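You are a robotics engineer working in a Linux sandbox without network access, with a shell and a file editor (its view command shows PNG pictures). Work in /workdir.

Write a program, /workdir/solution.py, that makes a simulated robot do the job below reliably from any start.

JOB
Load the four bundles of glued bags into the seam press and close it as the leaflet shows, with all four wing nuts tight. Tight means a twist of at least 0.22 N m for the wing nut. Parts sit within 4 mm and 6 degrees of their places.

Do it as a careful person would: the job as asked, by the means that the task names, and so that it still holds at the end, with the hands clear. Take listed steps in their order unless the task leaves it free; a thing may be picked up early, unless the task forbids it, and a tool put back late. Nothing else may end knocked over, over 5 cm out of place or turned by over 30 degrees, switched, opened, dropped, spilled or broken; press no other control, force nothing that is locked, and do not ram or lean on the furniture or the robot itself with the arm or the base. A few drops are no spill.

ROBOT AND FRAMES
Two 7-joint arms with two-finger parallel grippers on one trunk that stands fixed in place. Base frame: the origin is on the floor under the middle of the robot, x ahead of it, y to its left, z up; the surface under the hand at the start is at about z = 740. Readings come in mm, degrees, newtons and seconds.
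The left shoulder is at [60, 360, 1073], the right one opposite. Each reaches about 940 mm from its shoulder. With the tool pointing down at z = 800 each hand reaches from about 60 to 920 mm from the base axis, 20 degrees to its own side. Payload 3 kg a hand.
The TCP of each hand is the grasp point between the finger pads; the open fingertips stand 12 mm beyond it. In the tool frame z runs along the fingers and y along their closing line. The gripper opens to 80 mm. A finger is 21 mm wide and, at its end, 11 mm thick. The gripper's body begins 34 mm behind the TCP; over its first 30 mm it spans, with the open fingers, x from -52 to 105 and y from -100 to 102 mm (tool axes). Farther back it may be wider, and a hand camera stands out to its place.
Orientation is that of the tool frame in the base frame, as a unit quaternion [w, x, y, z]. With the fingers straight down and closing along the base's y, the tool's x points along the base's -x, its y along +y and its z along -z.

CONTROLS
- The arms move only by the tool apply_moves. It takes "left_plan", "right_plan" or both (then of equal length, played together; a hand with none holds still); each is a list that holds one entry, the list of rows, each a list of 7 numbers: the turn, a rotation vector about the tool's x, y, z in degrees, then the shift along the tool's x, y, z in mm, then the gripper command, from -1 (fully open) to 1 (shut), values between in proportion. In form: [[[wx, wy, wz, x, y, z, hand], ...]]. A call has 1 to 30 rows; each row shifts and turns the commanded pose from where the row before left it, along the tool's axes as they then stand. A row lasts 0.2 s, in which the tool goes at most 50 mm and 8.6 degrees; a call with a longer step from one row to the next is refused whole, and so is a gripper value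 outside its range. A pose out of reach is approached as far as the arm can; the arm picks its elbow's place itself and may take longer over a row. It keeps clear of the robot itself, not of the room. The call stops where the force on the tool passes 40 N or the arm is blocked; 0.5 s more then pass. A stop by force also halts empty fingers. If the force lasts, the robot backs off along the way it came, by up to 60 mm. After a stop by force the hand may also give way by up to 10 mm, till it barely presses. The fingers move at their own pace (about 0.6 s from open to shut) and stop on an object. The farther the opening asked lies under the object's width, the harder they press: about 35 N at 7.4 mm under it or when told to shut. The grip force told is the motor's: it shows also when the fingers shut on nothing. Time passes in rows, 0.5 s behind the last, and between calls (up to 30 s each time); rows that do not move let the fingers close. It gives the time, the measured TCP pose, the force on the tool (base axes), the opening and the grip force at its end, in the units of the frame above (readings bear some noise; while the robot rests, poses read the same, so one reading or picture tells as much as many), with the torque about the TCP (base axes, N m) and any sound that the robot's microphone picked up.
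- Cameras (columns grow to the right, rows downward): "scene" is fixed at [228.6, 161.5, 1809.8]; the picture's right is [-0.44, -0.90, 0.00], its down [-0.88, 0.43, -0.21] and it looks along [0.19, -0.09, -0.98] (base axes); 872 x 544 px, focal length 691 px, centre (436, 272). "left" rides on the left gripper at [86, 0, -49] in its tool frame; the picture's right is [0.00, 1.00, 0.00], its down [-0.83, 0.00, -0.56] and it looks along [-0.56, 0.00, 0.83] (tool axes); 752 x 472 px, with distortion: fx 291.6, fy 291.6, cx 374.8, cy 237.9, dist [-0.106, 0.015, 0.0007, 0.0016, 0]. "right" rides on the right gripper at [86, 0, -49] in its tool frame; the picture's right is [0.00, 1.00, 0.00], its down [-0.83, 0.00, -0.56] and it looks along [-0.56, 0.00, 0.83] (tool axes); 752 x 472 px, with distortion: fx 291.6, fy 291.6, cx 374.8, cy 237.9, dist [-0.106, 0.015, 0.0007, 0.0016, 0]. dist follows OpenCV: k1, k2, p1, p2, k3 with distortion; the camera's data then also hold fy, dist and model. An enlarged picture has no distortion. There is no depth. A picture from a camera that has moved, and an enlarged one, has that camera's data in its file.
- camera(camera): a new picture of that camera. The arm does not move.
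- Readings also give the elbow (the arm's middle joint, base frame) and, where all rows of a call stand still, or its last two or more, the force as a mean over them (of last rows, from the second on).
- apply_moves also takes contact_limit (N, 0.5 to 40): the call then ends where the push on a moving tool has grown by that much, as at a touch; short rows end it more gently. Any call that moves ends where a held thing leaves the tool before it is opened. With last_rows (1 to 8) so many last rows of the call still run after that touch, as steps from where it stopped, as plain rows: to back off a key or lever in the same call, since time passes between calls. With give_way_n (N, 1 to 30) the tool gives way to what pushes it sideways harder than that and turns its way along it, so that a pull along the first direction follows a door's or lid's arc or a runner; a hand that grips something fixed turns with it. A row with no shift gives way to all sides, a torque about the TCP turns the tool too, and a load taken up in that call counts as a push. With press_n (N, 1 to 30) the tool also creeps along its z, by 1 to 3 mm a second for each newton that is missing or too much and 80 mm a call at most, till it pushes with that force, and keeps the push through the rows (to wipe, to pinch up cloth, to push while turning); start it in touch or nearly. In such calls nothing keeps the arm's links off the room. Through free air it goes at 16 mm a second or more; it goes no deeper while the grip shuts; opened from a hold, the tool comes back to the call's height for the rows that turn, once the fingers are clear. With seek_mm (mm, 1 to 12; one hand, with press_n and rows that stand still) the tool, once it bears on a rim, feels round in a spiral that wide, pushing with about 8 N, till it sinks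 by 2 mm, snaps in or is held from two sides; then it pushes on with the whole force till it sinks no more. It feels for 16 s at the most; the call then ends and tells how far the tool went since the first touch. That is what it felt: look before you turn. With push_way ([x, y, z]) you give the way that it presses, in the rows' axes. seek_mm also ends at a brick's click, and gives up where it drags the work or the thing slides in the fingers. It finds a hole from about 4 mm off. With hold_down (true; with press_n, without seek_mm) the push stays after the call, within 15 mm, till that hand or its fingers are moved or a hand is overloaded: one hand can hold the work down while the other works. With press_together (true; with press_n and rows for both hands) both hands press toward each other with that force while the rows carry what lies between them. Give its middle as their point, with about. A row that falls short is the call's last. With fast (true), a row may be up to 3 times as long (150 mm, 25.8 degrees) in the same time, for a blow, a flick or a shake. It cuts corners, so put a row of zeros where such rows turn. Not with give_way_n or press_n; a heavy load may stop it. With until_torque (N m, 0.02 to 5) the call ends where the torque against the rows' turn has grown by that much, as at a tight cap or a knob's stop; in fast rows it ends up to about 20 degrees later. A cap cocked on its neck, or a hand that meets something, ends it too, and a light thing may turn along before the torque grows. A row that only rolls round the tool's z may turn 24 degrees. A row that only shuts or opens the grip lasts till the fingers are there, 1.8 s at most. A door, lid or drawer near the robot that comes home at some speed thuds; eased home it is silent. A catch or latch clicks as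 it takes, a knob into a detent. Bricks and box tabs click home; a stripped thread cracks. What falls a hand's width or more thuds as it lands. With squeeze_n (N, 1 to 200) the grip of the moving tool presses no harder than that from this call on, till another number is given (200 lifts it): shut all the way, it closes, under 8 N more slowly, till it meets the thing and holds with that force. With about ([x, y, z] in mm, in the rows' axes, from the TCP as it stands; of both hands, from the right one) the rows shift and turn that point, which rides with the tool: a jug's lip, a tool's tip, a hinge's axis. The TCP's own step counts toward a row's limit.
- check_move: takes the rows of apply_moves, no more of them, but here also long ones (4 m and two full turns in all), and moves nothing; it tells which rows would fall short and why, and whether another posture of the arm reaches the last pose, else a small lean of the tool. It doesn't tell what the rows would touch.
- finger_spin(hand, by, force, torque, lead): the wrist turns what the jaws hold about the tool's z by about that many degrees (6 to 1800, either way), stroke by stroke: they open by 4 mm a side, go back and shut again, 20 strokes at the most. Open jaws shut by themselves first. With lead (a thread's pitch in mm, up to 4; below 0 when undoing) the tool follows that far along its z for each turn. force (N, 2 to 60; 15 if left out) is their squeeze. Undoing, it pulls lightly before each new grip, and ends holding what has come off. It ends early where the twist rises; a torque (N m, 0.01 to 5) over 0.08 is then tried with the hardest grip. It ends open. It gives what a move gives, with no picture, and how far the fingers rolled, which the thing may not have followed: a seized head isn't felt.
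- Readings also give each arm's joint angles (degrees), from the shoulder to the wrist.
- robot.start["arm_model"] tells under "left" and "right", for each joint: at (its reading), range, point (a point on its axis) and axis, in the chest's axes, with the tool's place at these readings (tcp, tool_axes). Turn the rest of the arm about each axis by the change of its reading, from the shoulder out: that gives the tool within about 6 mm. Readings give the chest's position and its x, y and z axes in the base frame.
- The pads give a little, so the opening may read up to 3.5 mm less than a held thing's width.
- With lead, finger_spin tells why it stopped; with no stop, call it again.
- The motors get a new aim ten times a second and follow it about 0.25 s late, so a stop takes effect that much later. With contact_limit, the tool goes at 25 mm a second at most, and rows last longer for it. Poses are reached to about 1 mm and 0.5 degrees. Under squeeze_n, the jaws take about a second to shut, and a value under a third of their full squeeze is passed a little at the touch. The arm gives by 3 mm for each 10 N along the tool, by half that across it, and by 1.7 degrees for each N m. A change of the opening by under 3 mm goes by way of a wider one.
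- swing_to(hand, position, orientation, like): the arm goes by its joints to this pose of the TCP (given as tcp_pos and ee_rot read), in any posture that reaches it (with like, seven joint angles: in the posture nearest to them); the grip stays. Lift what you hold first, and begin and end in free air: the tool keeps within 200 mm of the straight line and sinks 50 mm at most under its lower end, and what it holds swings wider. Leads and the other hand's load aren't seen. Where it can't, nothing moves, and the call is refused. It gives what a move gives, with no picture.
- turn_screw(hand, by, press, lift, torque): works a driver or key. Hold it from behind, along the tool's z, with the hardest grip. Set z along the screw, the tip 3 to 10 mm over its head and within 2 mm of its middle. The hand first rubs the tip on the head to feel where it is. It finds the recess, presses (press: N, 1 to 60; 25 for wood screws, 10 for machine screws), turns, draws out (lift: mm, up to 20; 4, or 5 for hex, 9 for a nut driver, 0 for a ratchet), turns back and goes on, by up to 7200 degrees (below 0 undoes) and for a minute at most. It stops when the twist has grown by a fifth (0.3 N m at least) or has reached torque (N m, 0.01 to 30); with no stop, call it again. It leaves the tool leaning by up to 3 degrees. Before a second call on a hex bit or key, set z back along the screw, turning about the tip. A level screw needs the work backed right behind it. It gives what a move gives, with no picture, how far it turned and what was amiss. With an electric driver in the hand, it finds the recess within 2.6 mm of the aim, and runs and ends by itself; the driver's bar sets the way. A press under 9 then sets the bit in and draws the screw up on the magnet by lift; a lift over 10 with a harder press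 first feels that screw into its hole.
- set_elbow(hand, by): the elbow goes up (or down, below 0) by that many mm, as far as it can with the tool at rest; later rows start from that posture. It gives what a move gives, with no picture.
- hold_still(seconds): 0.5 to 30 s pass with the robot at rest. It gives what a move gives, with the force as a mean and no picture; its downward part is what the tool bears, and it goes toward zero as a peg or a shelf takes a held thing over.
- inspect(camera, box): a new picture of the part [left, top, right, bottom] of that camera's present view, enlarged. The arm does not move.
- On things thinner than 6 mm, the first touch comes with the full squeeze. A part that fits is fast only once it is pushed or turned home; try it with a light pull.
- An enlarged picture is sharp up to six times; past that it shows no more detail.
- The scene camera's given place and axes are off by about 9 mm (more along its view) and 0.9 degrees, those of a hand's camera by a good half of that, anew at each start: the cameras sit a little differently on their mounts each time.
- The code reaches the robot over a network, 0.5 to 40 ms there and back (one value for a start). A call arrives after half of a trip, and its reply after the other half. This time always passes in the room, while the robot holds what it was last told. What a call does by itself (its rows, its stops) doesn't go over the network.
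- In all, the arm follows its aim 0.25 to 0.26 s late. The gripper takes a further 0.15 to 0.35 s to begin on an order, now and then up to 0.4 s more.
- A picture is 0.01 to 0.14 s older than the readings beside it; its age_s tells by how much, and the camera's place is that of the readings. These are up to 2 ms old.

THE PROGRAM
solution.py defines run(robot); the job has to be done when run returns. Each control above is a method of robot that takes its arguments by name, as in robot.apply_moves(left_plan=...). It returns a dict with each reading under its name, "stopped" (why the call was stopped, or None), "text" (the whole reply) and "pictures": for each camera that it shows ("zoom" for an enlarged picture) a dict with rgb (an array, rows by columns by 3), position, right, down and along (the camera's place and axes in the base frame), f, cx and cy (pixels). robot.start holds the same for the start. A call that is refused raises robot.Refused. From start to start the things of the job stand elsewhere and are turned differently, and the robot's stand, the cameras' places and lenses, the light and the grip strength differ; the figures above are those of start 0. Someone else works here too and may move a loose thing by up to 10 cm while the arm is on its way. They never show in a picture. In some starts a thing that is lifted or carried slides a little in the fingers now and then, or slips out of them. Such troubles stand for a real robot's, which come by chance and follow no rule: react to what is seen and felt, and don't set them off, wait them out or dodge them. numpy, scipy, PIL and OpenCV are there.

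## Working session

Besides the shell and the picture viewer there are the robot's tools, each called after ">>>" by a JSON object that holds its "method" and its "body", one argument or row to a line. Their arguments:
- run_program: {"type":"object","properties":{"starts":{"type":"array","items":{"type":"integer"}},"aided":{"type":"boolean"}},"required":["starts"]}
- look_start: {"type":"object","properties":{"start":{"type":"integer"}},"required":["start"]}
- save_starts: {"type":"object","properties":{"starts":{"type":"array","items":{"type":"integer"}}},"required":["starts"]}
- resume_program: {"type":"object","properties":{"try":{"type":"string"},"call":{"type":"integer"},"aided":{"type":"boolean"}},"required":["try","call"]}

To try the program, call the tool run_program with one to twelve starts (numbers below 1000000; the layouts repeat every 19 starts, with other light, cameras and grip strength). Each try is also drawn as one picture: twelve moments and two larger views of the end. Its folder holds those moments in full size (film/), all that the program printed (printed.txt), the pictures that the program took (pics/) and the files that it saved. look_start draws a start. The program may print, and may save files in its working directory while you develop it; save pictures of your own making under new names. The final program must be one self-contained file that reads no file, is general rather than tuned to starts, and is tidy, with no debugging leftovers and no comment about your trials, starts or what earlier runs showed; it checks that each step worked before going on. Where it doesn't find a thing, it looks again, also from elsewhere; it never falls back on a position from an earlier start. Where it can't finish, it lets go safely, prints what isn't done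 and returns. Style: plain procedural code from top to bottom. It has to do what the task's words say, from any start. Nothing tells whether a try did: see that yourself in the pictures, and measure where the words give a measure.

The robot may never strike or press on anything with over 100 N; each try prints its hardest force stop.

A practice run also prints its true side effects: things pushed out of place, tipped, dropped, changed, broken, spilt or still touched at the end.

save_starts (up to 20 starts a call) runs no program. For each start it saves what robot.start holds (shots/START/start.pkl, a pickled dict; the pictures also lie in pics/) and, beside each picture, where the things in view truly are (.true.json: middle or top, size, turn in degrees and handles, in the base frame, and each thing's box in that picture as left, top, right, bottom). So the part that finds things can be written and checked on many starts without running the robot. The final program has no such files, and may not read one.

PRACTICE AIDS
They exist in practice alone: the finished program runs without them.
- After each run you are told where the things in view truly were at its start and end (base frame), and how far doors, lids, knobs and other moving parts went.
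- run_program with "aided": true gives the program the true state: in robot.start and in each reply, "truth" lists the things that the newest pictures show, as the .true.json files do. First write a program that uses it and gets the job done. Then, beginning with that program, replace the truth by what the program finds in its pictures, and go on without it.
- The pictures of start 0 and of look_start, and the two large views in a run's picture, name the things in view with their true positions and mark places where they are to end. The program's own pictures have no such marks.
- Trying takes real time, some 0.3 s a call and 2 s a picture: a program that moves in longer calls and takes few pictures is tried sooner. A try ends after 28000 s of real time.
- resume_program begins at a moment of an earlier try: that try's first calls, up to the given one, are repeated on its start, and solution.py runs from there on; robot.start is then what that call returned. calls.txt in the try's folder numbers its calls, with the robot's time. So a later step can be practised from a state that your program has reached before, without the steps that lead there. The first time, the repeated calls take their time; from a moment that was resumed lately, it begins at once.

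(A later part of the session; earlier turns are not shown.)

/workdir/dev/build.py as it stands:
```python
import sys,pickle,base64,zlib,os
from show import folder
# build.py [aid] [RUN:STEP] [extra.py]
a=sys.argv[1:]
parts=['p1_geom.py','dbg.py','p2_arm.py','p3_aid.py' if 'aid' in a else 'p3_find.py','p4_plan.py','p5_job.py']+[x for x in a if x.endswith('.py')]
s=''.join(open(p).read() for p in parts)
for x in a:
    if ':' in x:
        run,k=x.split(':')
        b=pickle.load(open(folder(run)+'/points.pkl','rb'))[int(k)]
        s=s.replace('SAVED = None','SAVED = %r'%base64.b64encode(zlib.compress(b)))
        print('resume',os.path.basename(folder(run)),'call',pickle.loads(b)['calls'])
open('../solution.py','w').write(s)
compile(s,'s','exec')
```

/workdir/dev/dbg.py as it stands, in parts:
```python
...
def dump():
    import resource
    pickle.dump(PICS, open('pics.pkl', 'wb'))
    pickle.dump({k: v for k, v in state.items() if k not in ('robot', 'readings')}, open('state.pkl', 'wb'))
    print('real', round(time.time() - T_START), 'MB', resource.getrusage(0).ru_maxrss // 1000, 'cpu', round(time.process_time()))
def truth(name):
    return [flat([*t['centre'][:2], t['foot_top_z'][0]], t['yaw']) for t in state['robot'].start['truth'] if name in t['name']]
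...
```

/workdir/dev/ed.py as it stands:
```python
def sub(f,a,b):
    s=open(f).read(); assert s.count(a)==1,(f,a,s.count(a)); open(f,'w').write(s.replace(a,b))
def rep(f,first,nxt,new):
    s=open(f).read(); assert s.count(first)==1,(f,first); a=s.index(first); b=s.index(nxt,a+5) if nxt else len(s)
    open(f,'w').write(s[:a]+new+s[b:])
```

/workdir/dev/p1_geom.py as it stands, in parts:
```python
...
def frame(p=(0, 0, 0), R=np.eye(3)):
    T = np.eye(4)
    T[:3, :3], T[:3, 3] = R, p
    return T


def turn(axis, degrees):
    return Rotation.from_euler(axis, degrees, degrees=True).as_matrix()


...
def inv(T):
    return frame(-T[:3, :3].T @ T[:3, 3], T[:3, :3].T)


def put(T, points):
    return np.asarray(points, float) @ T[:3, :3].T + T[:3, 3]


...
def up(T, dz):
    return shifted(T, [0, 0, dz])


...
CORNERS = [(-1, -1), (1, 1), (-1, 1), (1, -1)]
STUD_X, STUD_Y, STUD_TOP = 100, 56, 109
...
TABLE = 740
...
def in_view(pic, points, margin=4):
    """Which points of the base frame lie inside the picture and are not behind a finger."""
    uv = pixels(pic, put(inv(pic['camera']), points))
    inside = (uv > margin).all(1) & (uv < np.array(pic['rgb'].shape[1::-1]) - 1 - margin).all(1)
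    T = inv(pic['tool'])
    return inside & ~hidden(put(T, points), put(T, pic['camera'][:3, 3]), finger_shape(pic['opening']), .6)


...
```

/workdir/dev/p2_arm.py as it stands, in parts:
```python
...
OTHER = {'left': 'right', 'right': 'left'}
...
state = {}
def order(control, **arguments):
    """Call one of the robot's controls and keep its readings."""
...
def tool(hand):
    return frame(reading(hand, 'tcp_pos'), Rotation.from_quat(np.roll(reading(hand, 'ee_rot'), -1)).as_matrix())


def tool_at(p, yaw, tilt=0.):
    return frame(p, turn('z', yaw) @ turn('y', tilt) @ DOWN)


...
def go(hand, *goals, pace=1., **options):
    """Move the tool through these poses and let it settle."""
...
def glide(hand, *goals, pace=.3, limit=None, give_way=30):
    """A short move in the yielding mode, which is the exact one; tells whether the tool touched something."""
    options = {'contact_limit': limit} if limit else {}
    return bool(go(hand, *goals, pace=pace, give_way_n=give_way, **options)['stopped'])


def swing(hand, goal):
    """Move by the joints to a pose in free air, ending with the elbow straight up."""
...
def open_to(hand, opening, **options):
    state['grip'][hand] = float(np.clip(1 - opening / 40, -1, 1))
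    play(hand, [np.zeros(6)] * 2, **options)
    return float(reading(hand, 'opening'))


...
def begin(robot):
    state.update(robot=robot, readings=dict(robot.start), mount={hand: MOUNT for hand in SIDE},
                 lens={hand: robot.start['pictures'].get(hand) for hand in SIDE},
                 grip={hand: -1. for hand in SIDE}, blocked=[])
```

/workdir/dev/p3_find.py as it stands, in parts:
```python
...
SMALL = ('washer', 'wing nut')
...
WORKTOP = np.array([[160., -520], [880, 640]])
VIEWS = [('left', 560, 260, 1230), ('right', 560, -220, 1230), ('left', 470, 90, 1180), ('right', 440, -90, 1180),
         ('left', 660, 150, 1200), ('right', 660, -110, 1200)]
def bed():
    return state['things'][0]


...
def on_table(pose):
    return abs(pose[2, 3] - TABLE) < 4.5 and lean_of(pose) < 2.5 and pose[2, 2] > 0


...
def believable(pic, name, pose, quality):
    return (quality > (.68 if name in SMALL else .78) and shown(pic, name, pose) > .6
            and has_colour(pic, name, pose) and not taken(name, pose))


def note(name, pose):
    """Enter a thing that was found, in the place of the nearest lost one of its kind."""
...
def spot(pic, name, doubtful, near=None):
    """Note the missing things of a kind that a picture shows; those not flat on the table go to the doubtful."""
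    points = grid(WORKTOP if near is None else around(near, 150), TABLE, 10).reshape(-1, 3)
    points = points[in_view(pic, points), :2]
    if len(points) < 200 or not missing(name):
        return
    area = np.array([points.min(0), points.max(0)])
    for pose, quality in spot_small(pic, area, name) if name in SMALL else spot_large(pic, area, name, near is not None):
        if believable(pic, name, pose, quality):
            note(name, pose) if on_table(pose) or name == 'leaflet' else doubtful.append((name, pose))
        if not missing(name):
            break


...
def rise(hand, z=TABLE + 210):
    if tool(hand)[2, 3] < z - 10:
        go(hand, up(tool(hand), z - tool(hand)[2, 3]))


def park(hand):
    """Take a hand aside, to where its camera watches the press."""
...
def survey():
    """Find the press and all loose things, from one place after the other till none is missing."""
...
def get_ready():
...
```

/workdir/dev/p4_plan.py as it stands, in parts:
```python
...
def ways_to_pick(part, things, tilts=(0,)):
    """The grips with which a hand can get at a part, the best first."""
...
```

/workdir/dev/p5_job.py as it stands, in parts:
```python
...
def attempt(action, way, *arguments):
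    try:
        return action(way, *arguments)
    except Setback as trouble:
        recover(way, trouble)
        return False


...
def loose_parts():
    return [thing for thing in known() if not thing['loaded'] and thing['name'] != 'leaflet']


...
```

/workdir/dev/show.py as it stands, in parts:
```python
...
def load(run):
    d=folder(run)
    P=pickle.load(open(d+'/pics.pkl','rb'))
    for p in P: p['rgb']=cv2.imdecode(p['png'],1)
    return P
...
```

```bash
cd /workdir/runs; sed -n '95,103p;126,140p;308,330p' 034_start43/printed.txt | cut -c1-190; echo; sed -n '112,122p;308,316p' 034_start38/printed.txt | cut -c1-150; echo;  sed -n '242,250p' 034_start39/printed.txt | cut -c1-150; echo; sed -n '96,104p' 034_start45/printed.txt | cut -c1-150; sed -n '40,46p' 034_start42/printed.txt | cut -c1-150; cd ../dev; python show.py 34.43 609 621 >/dev/null
```

```text
[169 260s]     fit left bed [ 0.36  0.03 -0.11 -0.01  0.01  0.07] 0.94
[169 260s]     fit left bundle [ 0.47  0.84 -0.13 -0.08  0.17 -0.24] 0.95
[169 260s] STEP 2
[169 260s] FETCH middle board right [299.94 285.57 739.01] rel [ 0.   0.  19.5] -21.97 0.0 open 26 cost 0.01
[175 271s]     * apply_moves ['stopped in row 3 (left hand): the arm was blocked (arm near the other arm); the commanded pose is now the measured one']
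[176 271s]     fit right middle board [-1.88  0.15  1.14 -0.01 -0.05 -0.16] 0.99
[176 271s]   gap 31.18
[179 279s]     fit right middle board [ 2.04  0.72 -1.32  0.01  0.   -0.02] 0.91
[181 284s]   opening 15.3 [-0.5   0.2  -0.4   0.14  0.    0.06]
[219 351s]     fit left bundle [ 0.23 -0.14  1.15  0.08 -0.03  0.15] 0.98
[219 351s] STEP 4
[219 351s] FETCH bundle right [ 528.7  -280.63  739.94] rel [-8.  0. 24.] 35.44 0.0 open 65 cost 0.03
[226 360s]     fit right washer [ 0.48  0.21 -0.26 -0.    0.    0.  ] 0.96
[226 360s]     fit right bundle [-0.3  -0.68 -0.98 -0.01  0.05 -0.08] 0.99
[226 360s]   gap 13.55
[228 366s]     fit right bundle [ 0.58  0.52  1.02 -0.    0.02 -0.01] 0.99
[230 371s]   opening 54.4 [ 0.2   0.   -0.7  -0.07  0.    0.01]
[231 373s]     * apply_moves ['stopped in row 7 (right hand): the held thing left the tool; the commanded pose is now the measured one']
The bundle slipped out of the fingers; looking again.
[240 386s]     press left [2.29 2.24 1.37 0.01 0.06 0.22] 0.9
[243 386s]     spot clamp bar [1.0] [ 294.53 -199.55  740.3 ] 0.31
[244 386s]     spot bundle [0.14] [ 527.49 -280.82  841.61] 0.43
[245 386s]     spot washer [0.99] [ 667.96 -289.35  739.16] 0.29
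[246 386s]     spot washer [0.97] [ 590.43 -303.13  739.32] 0.26
[568 1049s]   stroke [-1.81 -0.23 -0.62] 1260.83 False [ 5.3  -0.4  -0.3  -0.15 -0.08 -0.04] 40.8 40.8
[572 1059s]   stroke [0.19 0.47 0.05] 1441.32 False [-2.    2.1  -1.1  -0.04  0.   -0.03] 40.9 40.9
[576 1069s]   stroke [ 1.09  0.07 -0.17] 1621.39 False [-4.6  -1.    0.5   0.03 -0.02 -0.04] 40.6 40.6
[580 1078s]   stroke [ 0.99 -0.33  0.33] 1734.25 False [-0.9   0.4  -0.4   0.02 -0.02 -0.01] 40.6 40.6
[583 1082s] STEP 14
[583 1082s] FETCH wing nut left [605.05 268.   739.55] rel [ 0.  0. 21.] 63.99 0.0 open 52 cost 0.69
[591 1096s]     fit left wing nut [ 1.89 -0.97 -0.97 -0.04 -0.02 -0.13] 0.93
[591 1096s]   gap 21.35
[593 1101s]     fit left wing nut [-0.91  1.12 -0.27 -0.   -0.   -0.1 ] 0.85
[595 1107s]   opening 40.7 [-0.4   0.6   0.9   0.01 -0.02  0.02]
[596 1109s]     * apply_moves ['stopped in row 10 (left hand): the held thing left the tool; the commanded pose is now the measured one']
The wing nut slipped out of the fingers; looking again.
[603 1117s]     press left [ 1.29  1.96  0.22  0.   -0.23  0.04] 0.85
[606 1117s]     spot wing nut [0.0] [605.36 269.4  878.8 ] 0.11
[607 1117s]     spot wing nut [0.74] [583.18 -50.49 762.53] 0.67
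[607 1117s]     spot wing nut [0.8, 0.65, 0.66, 0.39, 0.48, 0.28] [583.27 -50.38 762.31] 2.1
[608 1117s]     spot wing nut [0.63, 0.33] [281.55 110.81 861.9 ] 1.11
[608 1117s]     spot wing nut [0.69, 0.54, 0.47, 0.45, 0.45, 0.36] [282.38 110.88 860.76] 5.9
[609 1117s]     spot wing nut [0.49, 0.37] [590.46 249.77 740.27] 0.27
[609 1117s]     spot wing nut [0.5, 0.95, 0.51, 0.55, 0.52, 0.64] [591.   255.19 752.74] 61.05
[610 1117s]     spot wing nut [0.34, 0.35] [268.26 115.   861.18] 0.13
[610 1117s]     spot wing nut [0.29, 0.57, 0.51, 0.49, 0.38, 0.27] [269.47 125.19 869.87] 89.06
[611 1117s]     spot wing nut [0.75] [583.2  -50.49 762.49] 0.72

[199 329s]     press right [ 0.38  0.66  0.71  0.02  0.04 -0.12] 0.77
[199 329s] STEP 3
[199 329s] FETCH bundle right [ 408.79 -184.61  740.35] rel [-8.  0. 24.] 19.09 0.0 open 60.66 cost 2.83
[204 336s]     fit right bundle [-0.4  -0.02  2.02 -0.05 -0.08 -0.3 ] 0.99
[204 336s]     fit right bundle [-0.82 -0.21  1.76  0.01  0.   -0.14] 0.99
[204 336s]   gap 5.32
[206 341s]     fit right bundle [-0.33 -0.92 -0.74 -0.   -0.03  0.13] 1.0
[208 347s]   opening 54.0 [-0.3  -0.6   0.4   0.11  0.06  0.03]
[209 349s]     * apply_moves ['stopped in row 7 (right hand): the held thing left the tool; the commanded pose is now the measured one']
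The bundle slipped out of the fingers; looking again.
[218 362s]     press left [ 1.72 -1.19 -0.83  0.03 -0.16  0.34] 0.78
[529 952s]   stroke [-0.25 -0.01  0.22] 1735.32 False [-0.8   0.    0.2  -0.18 -0.19 -0.1 ] 40.5 40.5
[532 956s] STEP 13
[532 956s] FETCH wing nut left [483.24 260.53 740.66] rel [ 0.  0. 14.] -43.52 0.0 open 26.6 cost 2.05
[537 962s]     press left [-1.42 -1.65 -0.41 -0.01 -0.01 -0.45] 0.85
[538 962s]     fit left wing nut [-0.55  0.54  0.    0.05 -0.03 -0.53] 0.8
[538 962s]   gap 11.45
[540 968s]     fit left wing nut [ 0. -0. -0.  0.  0. -0.] 0.0
The wing nut is not where it was seen; looking again.
[547 977s]     press left [ 2.7  -0.44 -0.42 -0.24 -0.19 -0.38] 0.8

[412 692s]     fit left washer [ 1.19 -1.21  1.27  0.03 -0.06 -0.  ] 0.97
[412 692s]   gap 8.95
[414 698s]     fit left washer [-0.66 -0.63 -0.73  0.   -0.01  0.  ] 0.97
[416 702s]   opening 19.3 [-0.1   0.2   0.5   0.03  0.02  0.03]
[418 704s]     in hand [-0.02 -0.28  0.06  0.23 -0.28 -0.  ] 0.98
[420 707s]     press left [ 0.69  0.88  0.27 -0.    0.02 -0.29] 0.81
[422 710s]     in hand [ 0.24  0.05  0.16  0.16 -0.1   0.  ] 0.98
[422 710s]     stud [-3.44  2.37 -0.84] 0.32
The washer was not put in: the stud is not where it was seen; looking again.

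[165 247s] STEP 2
[165 247s] FETCH middle board right [341.83 316.24 739.04] rel [ 0.   0.  19.5] -23.26 0.0 open 26 cost 0.53
[170 254s]     fit right middle board [-0.69  0.69  1.82  0.02 -0.03 -0.42] 0.94
[170 254s]   gap 39.92
[172 259s]     fit right middle board [-0.53 -0.   -0.64  0.   -0.01  0.05] 0.89
[174 264s]   opening 15.3 [ 0.3   0.    0.4   0.03 -0.01  0.01]
[175 266s]     * apply_moves ['stopped in row 10 (right hand): the held thing left the tool; the commanded pose is now the measured one']
The middle board slipped out of the fingers; looking again.
[184 280s]     press left [ 0.07 -0.95 -0.96  0.04  0.13  0.02] 0.85
[80 103s]     press left [ 0.76 -0.24  0.01 -0.09 -0.11 -0.08] 0.9
[80 103s]     fit left clamp bar [ 0.55  1.09  0.62  0.   -0.01  0.14] 0.91
[81 103s]     fit left wing nut [ 0.1   0.8  -0.39 -0.03 -0.02  0.13] 0.78
[81 103s]   gap 7.6
[83 109s]     fit left wing nut [ 0.05 -0.56 -0.09  0.   -0.    0.01] 0.03
The wing nut is not where it was seen; looking again.
[90 119s]     press left [-1.27 -0.24 -0.89  0.05  0.13  0.27] 0.89
```

View /workdir/pics/a.png

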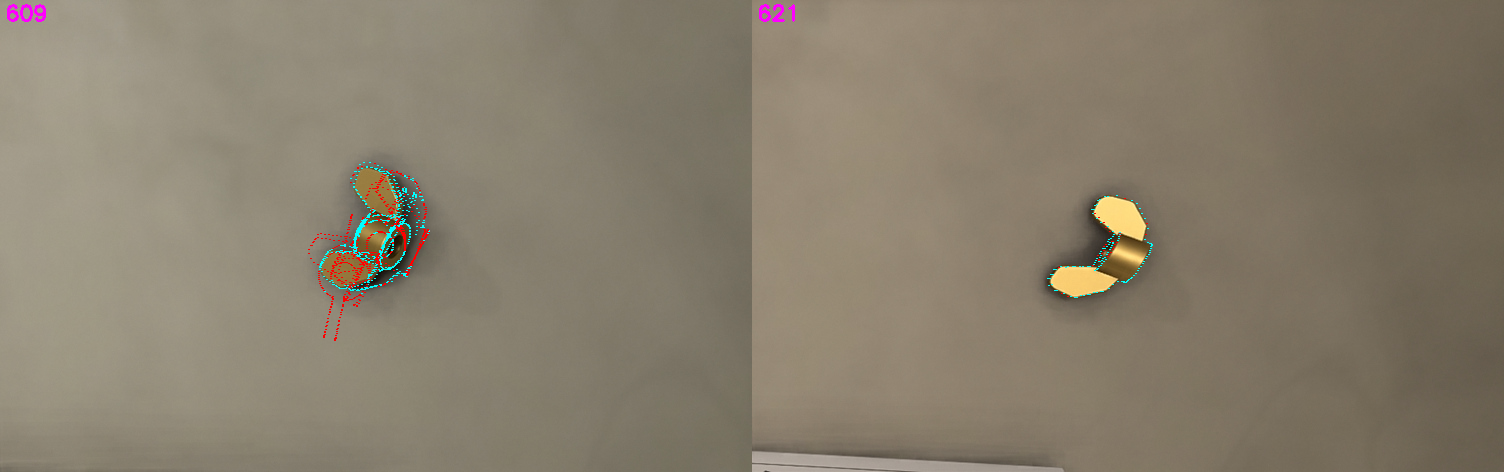

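```bash
cd /workdir/dev; export OMP_NUM_THREADS=1; python - <<'E'
from ed import *
f='p3_find.py'
sub(f,"""            note(name, pose) if on_table(pose) or name == 'leaflet' else doubtful.append((name, pose))""",
"""            note(name, pose) if on_table(pose) or name in ('bed', 'leaflet') else doubtful.append((name, pose))""")
sub(f,"""    points = points[in_view(pic, points), :2]
""","""    points = points[in_view(pic, points) & (points[:, 0] > (BEHIND if name == 'leaflet' else 0)), :2]
""")
sub(f,"VIEWS = [","BEHIND = 550\nVIEWS = [")
sub(f,"(quality > (.68 if name in SMALL else .78)","(quality > (.68 if name in SMALL else .85 if name == 'leaflet' else .78)")
E
sed -n '98,200p' ../runs/034_start40/printed.txt | grep survey; tail -4 ../runs/034_start40/calls.txt
python - <<'E'
import pickle
s=pickle.load(open('/workdir/shots/0/start.pkl','rb'))
for h in ('left','right'): print([j['range'] for j in s['arm_model'][h]['joints']] if 'joints' in s['arm_model'][h] else s['arm_model'][h])
E
cat > x10.py <<'E'

def probe(hand, XS, YS):
    B = truth('press bed')[0]; B[2, 3] = TABLE
    park(OTHER[hand])
    studs = put(B, [(STUD_X * a, STUD_Y * b, STUD_TOP) for a, b in CORNERS])
    s = studs[np.argmax(studs[:, 0] - studs[:, 1])]
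    R = tool_at((0, 0, 0), -90)[:3, :3]
    swing(hand, frame(s + [60, -60, 200], R))
    open_to(hand, 10)
    for y in YS:
        row = []
        for x in XS:
            T = frame(s - R @ [x, y, -22], R)
            go(hand, up(tool(hand), max(0, T[2, 3] - tool(hand)[2, 3])), T)
            hit = glide(hand, frame(s - R @ [x, y, -72], R), pace=.06, limit=2.5)
            q = put(inv(tool(hand)), s)
            row.append(f"{q[0]:.0f},{q[1]:.0f}:{q[2]:.0f}" + ('' if hit else '-'))
        print('y', y, ' '.join(row), flush=True)
    go(hand, up(tool(hand), 100))

def run(robot):
    global note_call, log
    note_call = log = lambda *a: None
    begin(robot)
    if abs(truth('press bed')[0][0, 3] - 375) < 3:
        state.update(things=[], started=False)
        rise('left', TABLE + 330); rise('right', TABLE + 330)
        return probe('left', (116, 110, 104, 96, 86, 76, 68, 60), (0, -14, 14, -18, 18))
    get_ready()
    rng = np.random.default_rng(int(bed()['pose'][0, 3]))
    for name in ('wing nut', 'washer'):
        parts = sorted((p for p in loose_parts() if p['name'] == name), key=lambda p: -p['pose'][0, 3] * (p['pose'][0, 3] < 680))
        for part in parts:
            for k in range(3):
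                ways = ways_to_pick(part, state['things'])
                if not on_table(part['pose']) or not ways or ways[0]['cost'] > 3 or part['lost']: break
                way = ways[0]; hand = way['hand']
                if not attempt(fetch, way): continue
                h, t = rng.uniform(50, 120), rng.uniform(0, 12)
                go(hand, up(tool(hand), TABLE + h - part['pose'][2, 3]) @ frame(R=turn('y', t)))
                before = tool(hand)[:2, 3]
                open_to(hand, 70); order('hold_still', seconds=2)
                part['lost'] = True
                survey()
                T = part['pose']
                print(name, round(h), round(t), 'lost' if part['lost'] else '', (T[:2, 3] - before).round(), round(T[2, 3]), 'lean', round(np.degrees(np.arccos(T[2, 2]))), 'roll', round(np.degrees(np.arcsin(T[2, 0]))), flush=True)
    dump()
E
python build.py x10.py
```

```text
[147 126s]   survey right {'bundle': 3, 'wing nut': 1, 'washer': 2} 0
[175 146s]   survey left {'bundle': 3, 'wing nut': 2, 'washer': 2} 0
    survey()
  File "solution.py", line 859, in survey
174 153.4 s inspect
175 153.6 s inspect
176 157.9 s swing_to
177 158.9 s hold_stillTraceback (most recent call last):
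  File "<stdin>", line 3, in <module>
KeyError: 'arm_model'
```

>>> {"method": "run_program", "body": {
  "starts": [7,9,11,13],
  "aided": true
}}

```text
start 7: the program ran to its end; ended at 272 s after 86 calls; force stops 0; side effects: none; picture: runs/036_start7/film.png
truly, at the start (base frame, mm): press bed middle [375.0, -56.0, 794.0], turned 92.0 degrees; glued sleeve bundle middle [300.0, -286.0, 749.0], turned -91.0 degrees; glued sleeve bundle middle [403.0, -298.0, 749.0], turned -97.0 degrees; thin middle board middle [342.0, 316.0, 748.0], turned -91.0 degrees; glued sleeve bundle middle [493.0, -302.0, 749.0], turned -96.0 degrees; glued sleeve bundle middle [594.0, -291.0, 749.0], turned -93.0 degrees; green top board middle [561.0, 314.0, 756.0], turned -93.0 degrees; clamp bar middle [514.0, -67.0, 746.0], turned -7.0 degrees; clamp bar middle [569.0, -14.0, 746.0], turned 4.0 degrees; thick washer middle [629.0, -56.0, 744.0], turned -106.0 degrees; thick washer middle [581.0, -151.0, 744.0], turned -62.0 degrees; thick washer middle [651.0, -108.0, 744.0], turned -165.0 degrees; wing nut middle [595.0, 124.0, 751.0], turned 57.0 degrees; wing nut middle [671.0, -244.0, 751.0], turned -63.0 degrees; wing nut middle [765.0, -261.0, 751.0], turned -16.0 degrees; wing nut middle [461.0, 132.0, 751.0], turned -1.0 degrees
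truly, at the end (base frame, mm): press bed middle [375.0, -56.0, 794.0], turned 92.0 degrees; glued sleeve bundle middle [300.0, -286.0, 749.0], turned -91.0 degrees; glued sleeve bundle middle [403.0, -298.0, 749.0], turned -97.0 degrees; thin middle board middle [342.0, 316.0, 748.0], turned -91.0 degrees; glued sleeve bundle middle [493.0, -302.0, 749.0], turned -96.0 degrees; glued sleeve bundle middle [594.0, -291.0, 749.0], turned -93.0 degrees; green top board middle [561.0, 314.0, 756.0], turned -93.0 degrees; clamp bar middle [514.0, -67.0, 746.0], turned -7.0 degrees; clamp bar middle [569.0, -14.0, 746.0], turned 4.0 degrees; thick washer middle [629.0, -56.0, 744.0], turned -106.0 degrees; thick washer middle [581.0, -151.0, 744.0], turned -62.0 degrees; thick washer middle [651.0, -108.0, 744.0], turned -165.0 degrees; wing nut middle [595.0, 124.0, 751.0], turned 57.0 degrees; wing nut middle [671.0, -244.0, 751.0], turned -63.0 degrees; wing nut middle [765.0, -261.0, 751.0], turned -16.0 degrees; wing nut middle [461.0, 132.0, 751.0], turned -1.0 degrees
y 0 115,-1:-73- 110,-1:-64 103,2:-58 96,-0:-49 87,-1:-54 77,-1:-60 68,1:-71- 60,-1:-72-
y -14 115,-14:-73- 110,-12:-66 105,-14:-59 96,-13:-49 84,-15:-74- 76,-14:-61 67,-14:-72- 58,-14:-72-
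y 14 116,13:-72- 110,14:-67 106,15:-61 96,15:-50 84,15:-55 76,14:-62 68,15:-71- 59,13:-70-
y -18 115,-19:-73- 111,-19:-72- 104,-19:-72- 95,-19:-71- 86,-18:-71- 76,-19:-73- 68,-19:-71- 58,-17:-70-
y 18 116,16:-72- 108,19:-71- 103,18:-73- 98,17:-72- 85,18:-74- 76,19:-71- 69,18:-72- 58,16:-73-

start 9: the program ran to its end; ended at 1553 s after 1497 calls; force stops 0; side effects: none; picture: runs/036_start9/film.png
truly, at the start (base frame, mm): press bed middle [383.0, 12.0, 794.0], turned 83.0 degrees; glued sleeve bundle middle [307.0, -375.0, 749.0], turned -69.0 degrees; glued sleeve bundle middle [410.0, -285.0, 749.0], turned -90.0 degrees; thin middle board middle [360.0, 327.0, 748.0], turned -97.0 degrees; glued sleeve bundle middle [521.0, -317.0, 749.0], turned -92.0 degrees; glued sleeve bundle middle [635.0, -343.0, 749.0], turned 105.0 degrees; green top board middle [638.0, 348.0, 756.0], turned 175.0 degrees; clamp bar middle [515.0, -57.0, 746.0], turned 0.0 degrees; clamp bar middle [581.0, -6.0, 746.0], turned 10.0 degrees; thick washer middle [610.0, -215.0, 744.0], turned -39.0 degrees; thick washer middle [501.0, 206.0, 744.0], turned 166.0 degrees; thick washer middle [309.0, -243.0, 744.0], turned 145.0 degrees; thick washer middle [487.0, -198.0, 744.0], turned 130.0 degrees; wing nut middle [600.0, 136.0, 751.0], turned 145.0 degrees; wing nut middle [654.0, 7.0, 751.0], turned -17.0 degrees; wing nut middle [575.0, -169.0, 751.0], turned -165.0 degrees
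truly, at the end (base frame, mm): press bed middle [383.0, 12.0, 794.0], turned 83.0 degrees; glued sleeve bundle middle [307.0, -375.0, 749.0], turned -69.0 degrees; glued sleeve bundle middle [410.0, -285.0, 749.0], turned -90.0 degrees; thin middle board middle [360.0, 327.0, 748.0], turned -97.0 degrees; glued sleeve bundle middle [521.0, -317.0, 749.0], turned -92.0 degrees; glued sleeve bundle middle [635.0, -343.0, 749.0], turned 105.0 degrees; green top board middle [638.0, 348.0, 756.0], turned 175.0 degrees; clamp bar middle [515.0, -57.0, 746.0], turned 0.0 degrees; clamp bar middle [581.0, -6.0, 746.0], turned 10.0 degrees; thick washer middle [610.0, -215.0, 744.0], turned -39.0 degrees; thick washer middle [500.0, 149.0, 744.0], turned 161.0 degrees; thick washer middle [315.0, -242.0, 744.0], turned 148.0 degrees; thick washer middle [454.0, -217.0, 750.0], turned -68.0 degrees; wing nut middle [659.0, 174.0, 747.0], turned 101.0 degrees; wing nut middle [605.0, 20.0, 757.0], turned 169.0 degrees; wing nut middle [555.0, -216.0, 748.0], turned 105.0 degrees
wing nut 69 6  [  -4. -138.] 764 lean 4 roll 4
wing nut 108 10  [50. 38.] 753 lean 120 roll 0
wing nut 86 0  [0. 0.] 740 lean 0 roll 0
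wing nut 59 11  [-10. -43.] 748 lean 90 roll -18
washer 59 2  [1. 3.] 739 lean 0 roll 0
washer 109 4  [  3. -54.] 740 lean 0 roll 0
washer 114 6  [-1. -2.] 739 lean 0 roll 0
washer 97 11  [-14. -12.] 740 lean 0 roll 0
washer 91 5  [-25.  -6.] 751 lean 90 roll 0
washer 95 6  [5. 4.] 739 lean 0 roll 0
washer 89 0  [0. 1.] 740 lean 0 roll 0
washer 65 0  [0. 3.] 739 lean 0 roll 0
real 2327 MB 389 cpu 694

start 11: the program ran to its end; ended at 795 s after 800 calls; force stops 0; side effects: none; picture: runs/036_start11/film.png
truly, at the start (base frame, mm): press bed middle [421.0, 129.0, 794.0], turned -90.0 degrees; glued sleeve bundle middle [355.0, -132.0, 749.0], turned -98.0 degrees; glued sleeve bundle middle [462.0, -266.0, 749.0], turned 88.0 degrees; thin middle board middle [412.0, 434.0, 748.0], turned -92.0 degrees; glued sleeve bundle middle [548.0, -128.0, 749.0], turned -87.0 degrees; glued sleeve bundle middle [636.0, -232.0, 749.0], turned 92.0 degrees; green top board middle [596.0, 434.0, 756.0], turned -89.0 degrees; clamp bar middle [551.0, 127.0, 746.0], turned -6.0 degrees; clamp bar middle [622.0, 103.0, 746.0], turned -15.0 degrees; thick washer middle [599.0, 271.0, 744.0], turned 42.0 degrees; thick washer middle [538.0, 276.0, 744.0], turned 129.0 degrees; thick washer middle [712.0, -27.0, 744.0], turned -101.0 degrees; thick washer middle [473.0, -98.0, 744.0], turned -170.0 degrees; wing nut middle [707.0, 244.0, 751.0], turned -160.0 degrees; wing nut middle [653.0, 250.0, 751.0], turned 86.0 degrees; wing nut middle [698.0, 86.0, 751.0], turned 46.0 degrees
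truly, at the end (base frame, mm): press bed middle [421.0, 129.0, 794.0], turned -90.0 degrees; glued sleeve bundle middle [355.0, -132.0, 749.0], turned -98.0 degrees; glued sleeve bundle middle [462.0, -266.0, 749.0], turned 88.0 degrees; thin middle board middle [412.0, 434.0, 748.0], turned -92.0 degrees; glued sleeve bundle middle [545.0, -128.0, 749.0], turned -85.0 degrees; glued sleeve bundle middle [636.0, -232.0, 749.0], turned 92.0 degrees; green top board middle [596.0, 434.0, 756.0], turned -89.0 degrees; clamp bar middle [551.0, 127.0, 746.0], turned -6.0 degrees; clamp bar middle [622.0, 103.0, 746.0], turned -15.0 degrees; thick washer middle [600.0, 288.0, 744.0], turned 14.0 degrees; thick washer middle [547.0, 276.0, 750.0], turned 153.0 degrees; thick washer middle [694.0, -41.0, 750.0], turned -55.0 degrees; thick washer middle [461.0, -105.0, 750.0], turned 126.0 degrees; wing nut middle [707.0, 244.0, 751.0], turned -160.0 degrees; wing nut middle [717.0, 298.0, 751.0], turned 98.0 degrees; wing nut middle [695.0, 88.0, 751.0], turned 50.0 degrees
The wing nut is not where it was seen; looking again.
wing nut 118 9  [-43.  35.] 753 lean 121 roll 0
wing nut 83 2  [ 2. -1.] 740 lean 0 roll 0
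wing nut 85 5  [ 2. -1.] 740 lean 0 roll 0
wing nut 104 4  [ 2. -1.] 741 lean 0 roll 0
washer 67 7  [-1. 12.] 739 lean 0 roll 0
The washer is not where it was seen; looking again.
washer 102 2  [11.  6.] 740 lean 0 roll 0
washer 81 4  [14.  4.] 750 lean 91 roll 0
washer 83 0  [-1.  1.] 739 lean 0 roll 0
washer 106 4  [-2. -1.] 740 lean 0 roll 0
washer 106 8  [-17. -10.] 753 lean 90 roll 0
washer 78 11  [-40.  -8.] 739 lean 0 roll 0
washer 94 11  [27. -7.] 751 lean 91 roll 0
real 997 MB 240 cpu 178

start 13: the program ran to its end; ended at 665 s after 563 calls; force stops 0; side effects: none; picture: runs/036_start13/film.png
truly, at the start (base frame, mm): press bed middle [356.0, -50.0, 794.0], turned -90.0 degrees; glued sleeve bundle middle [321.0, -297.0, 749.0], turned -91.0 degrees; glued sleeve bundle middle [429.0, -283.0, 749.0], turned -94.0 degrees; thin middle board middle [357.0, 309.0, 748.0], turned -88.0 degrees; glued sleeve bundle middle [507.0, -266.0, 749.0], turned 90.0 degrees; glued sleeve bundle middle [706.0, -327.0, 749.0], turned 148.0 degrees; green top board middle [546.0, 354.0, 756.0], turned -85.0 degrees; clamp bar middle [477.0, 15.0, 746.0], turned -6.0 degrees; clamp bar middle [548.0, 44.0, 746.0], turned 12.0 degrees; thick washer middle [326.0, 127.0, 744.0], turned 74.0 degrees; thick washer middle [495.0, 177.0, 744.0], turned -67.0 degrees; thick washer middle [536.0, -85.0, 744.0], turned -176.0 degrees; thick washer middle [562.0, -301.0, 744.0], turned 93.0 degrees; wing nut middle [648.0, 74.0, 751.0], turned -119.0 degrees; wing nut middle [414.0, 138.0, 751.0], turned 66.0 degrees; wing nut middle [552.0, -148.0, 751.0], turned -61.0 degrees
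truly, at the end (base frame, mm): 
wing nut 93 2  [-1.  1.] 740 lean 0 roll 0
wing nut 64 12  [-33.  21.] 752 lean 118 roll 1
wing nut 109 5  [-1. -0.] 741 lean 0 roll 0
wing nut 108 8  [-65.   6.] 748 lean 91 roll -19
wing nut 113 9  [22. 45.] 751 lean 90 roll -18
washer 88 11  [-14.  -2.] 740 lean 0 roll 0
washer 104 6  [-73.  -1.] 740 lean 0 roll 0
washer 110 7  [-4. 37.] 740 lean 0 roll 0
washer 54 11  [ 4. -3.] 740 lean 0 roll 0
washer 113 1  [2. 0.] 739 lean 0 roll 0
real 763 MB 239 cpu 156
```

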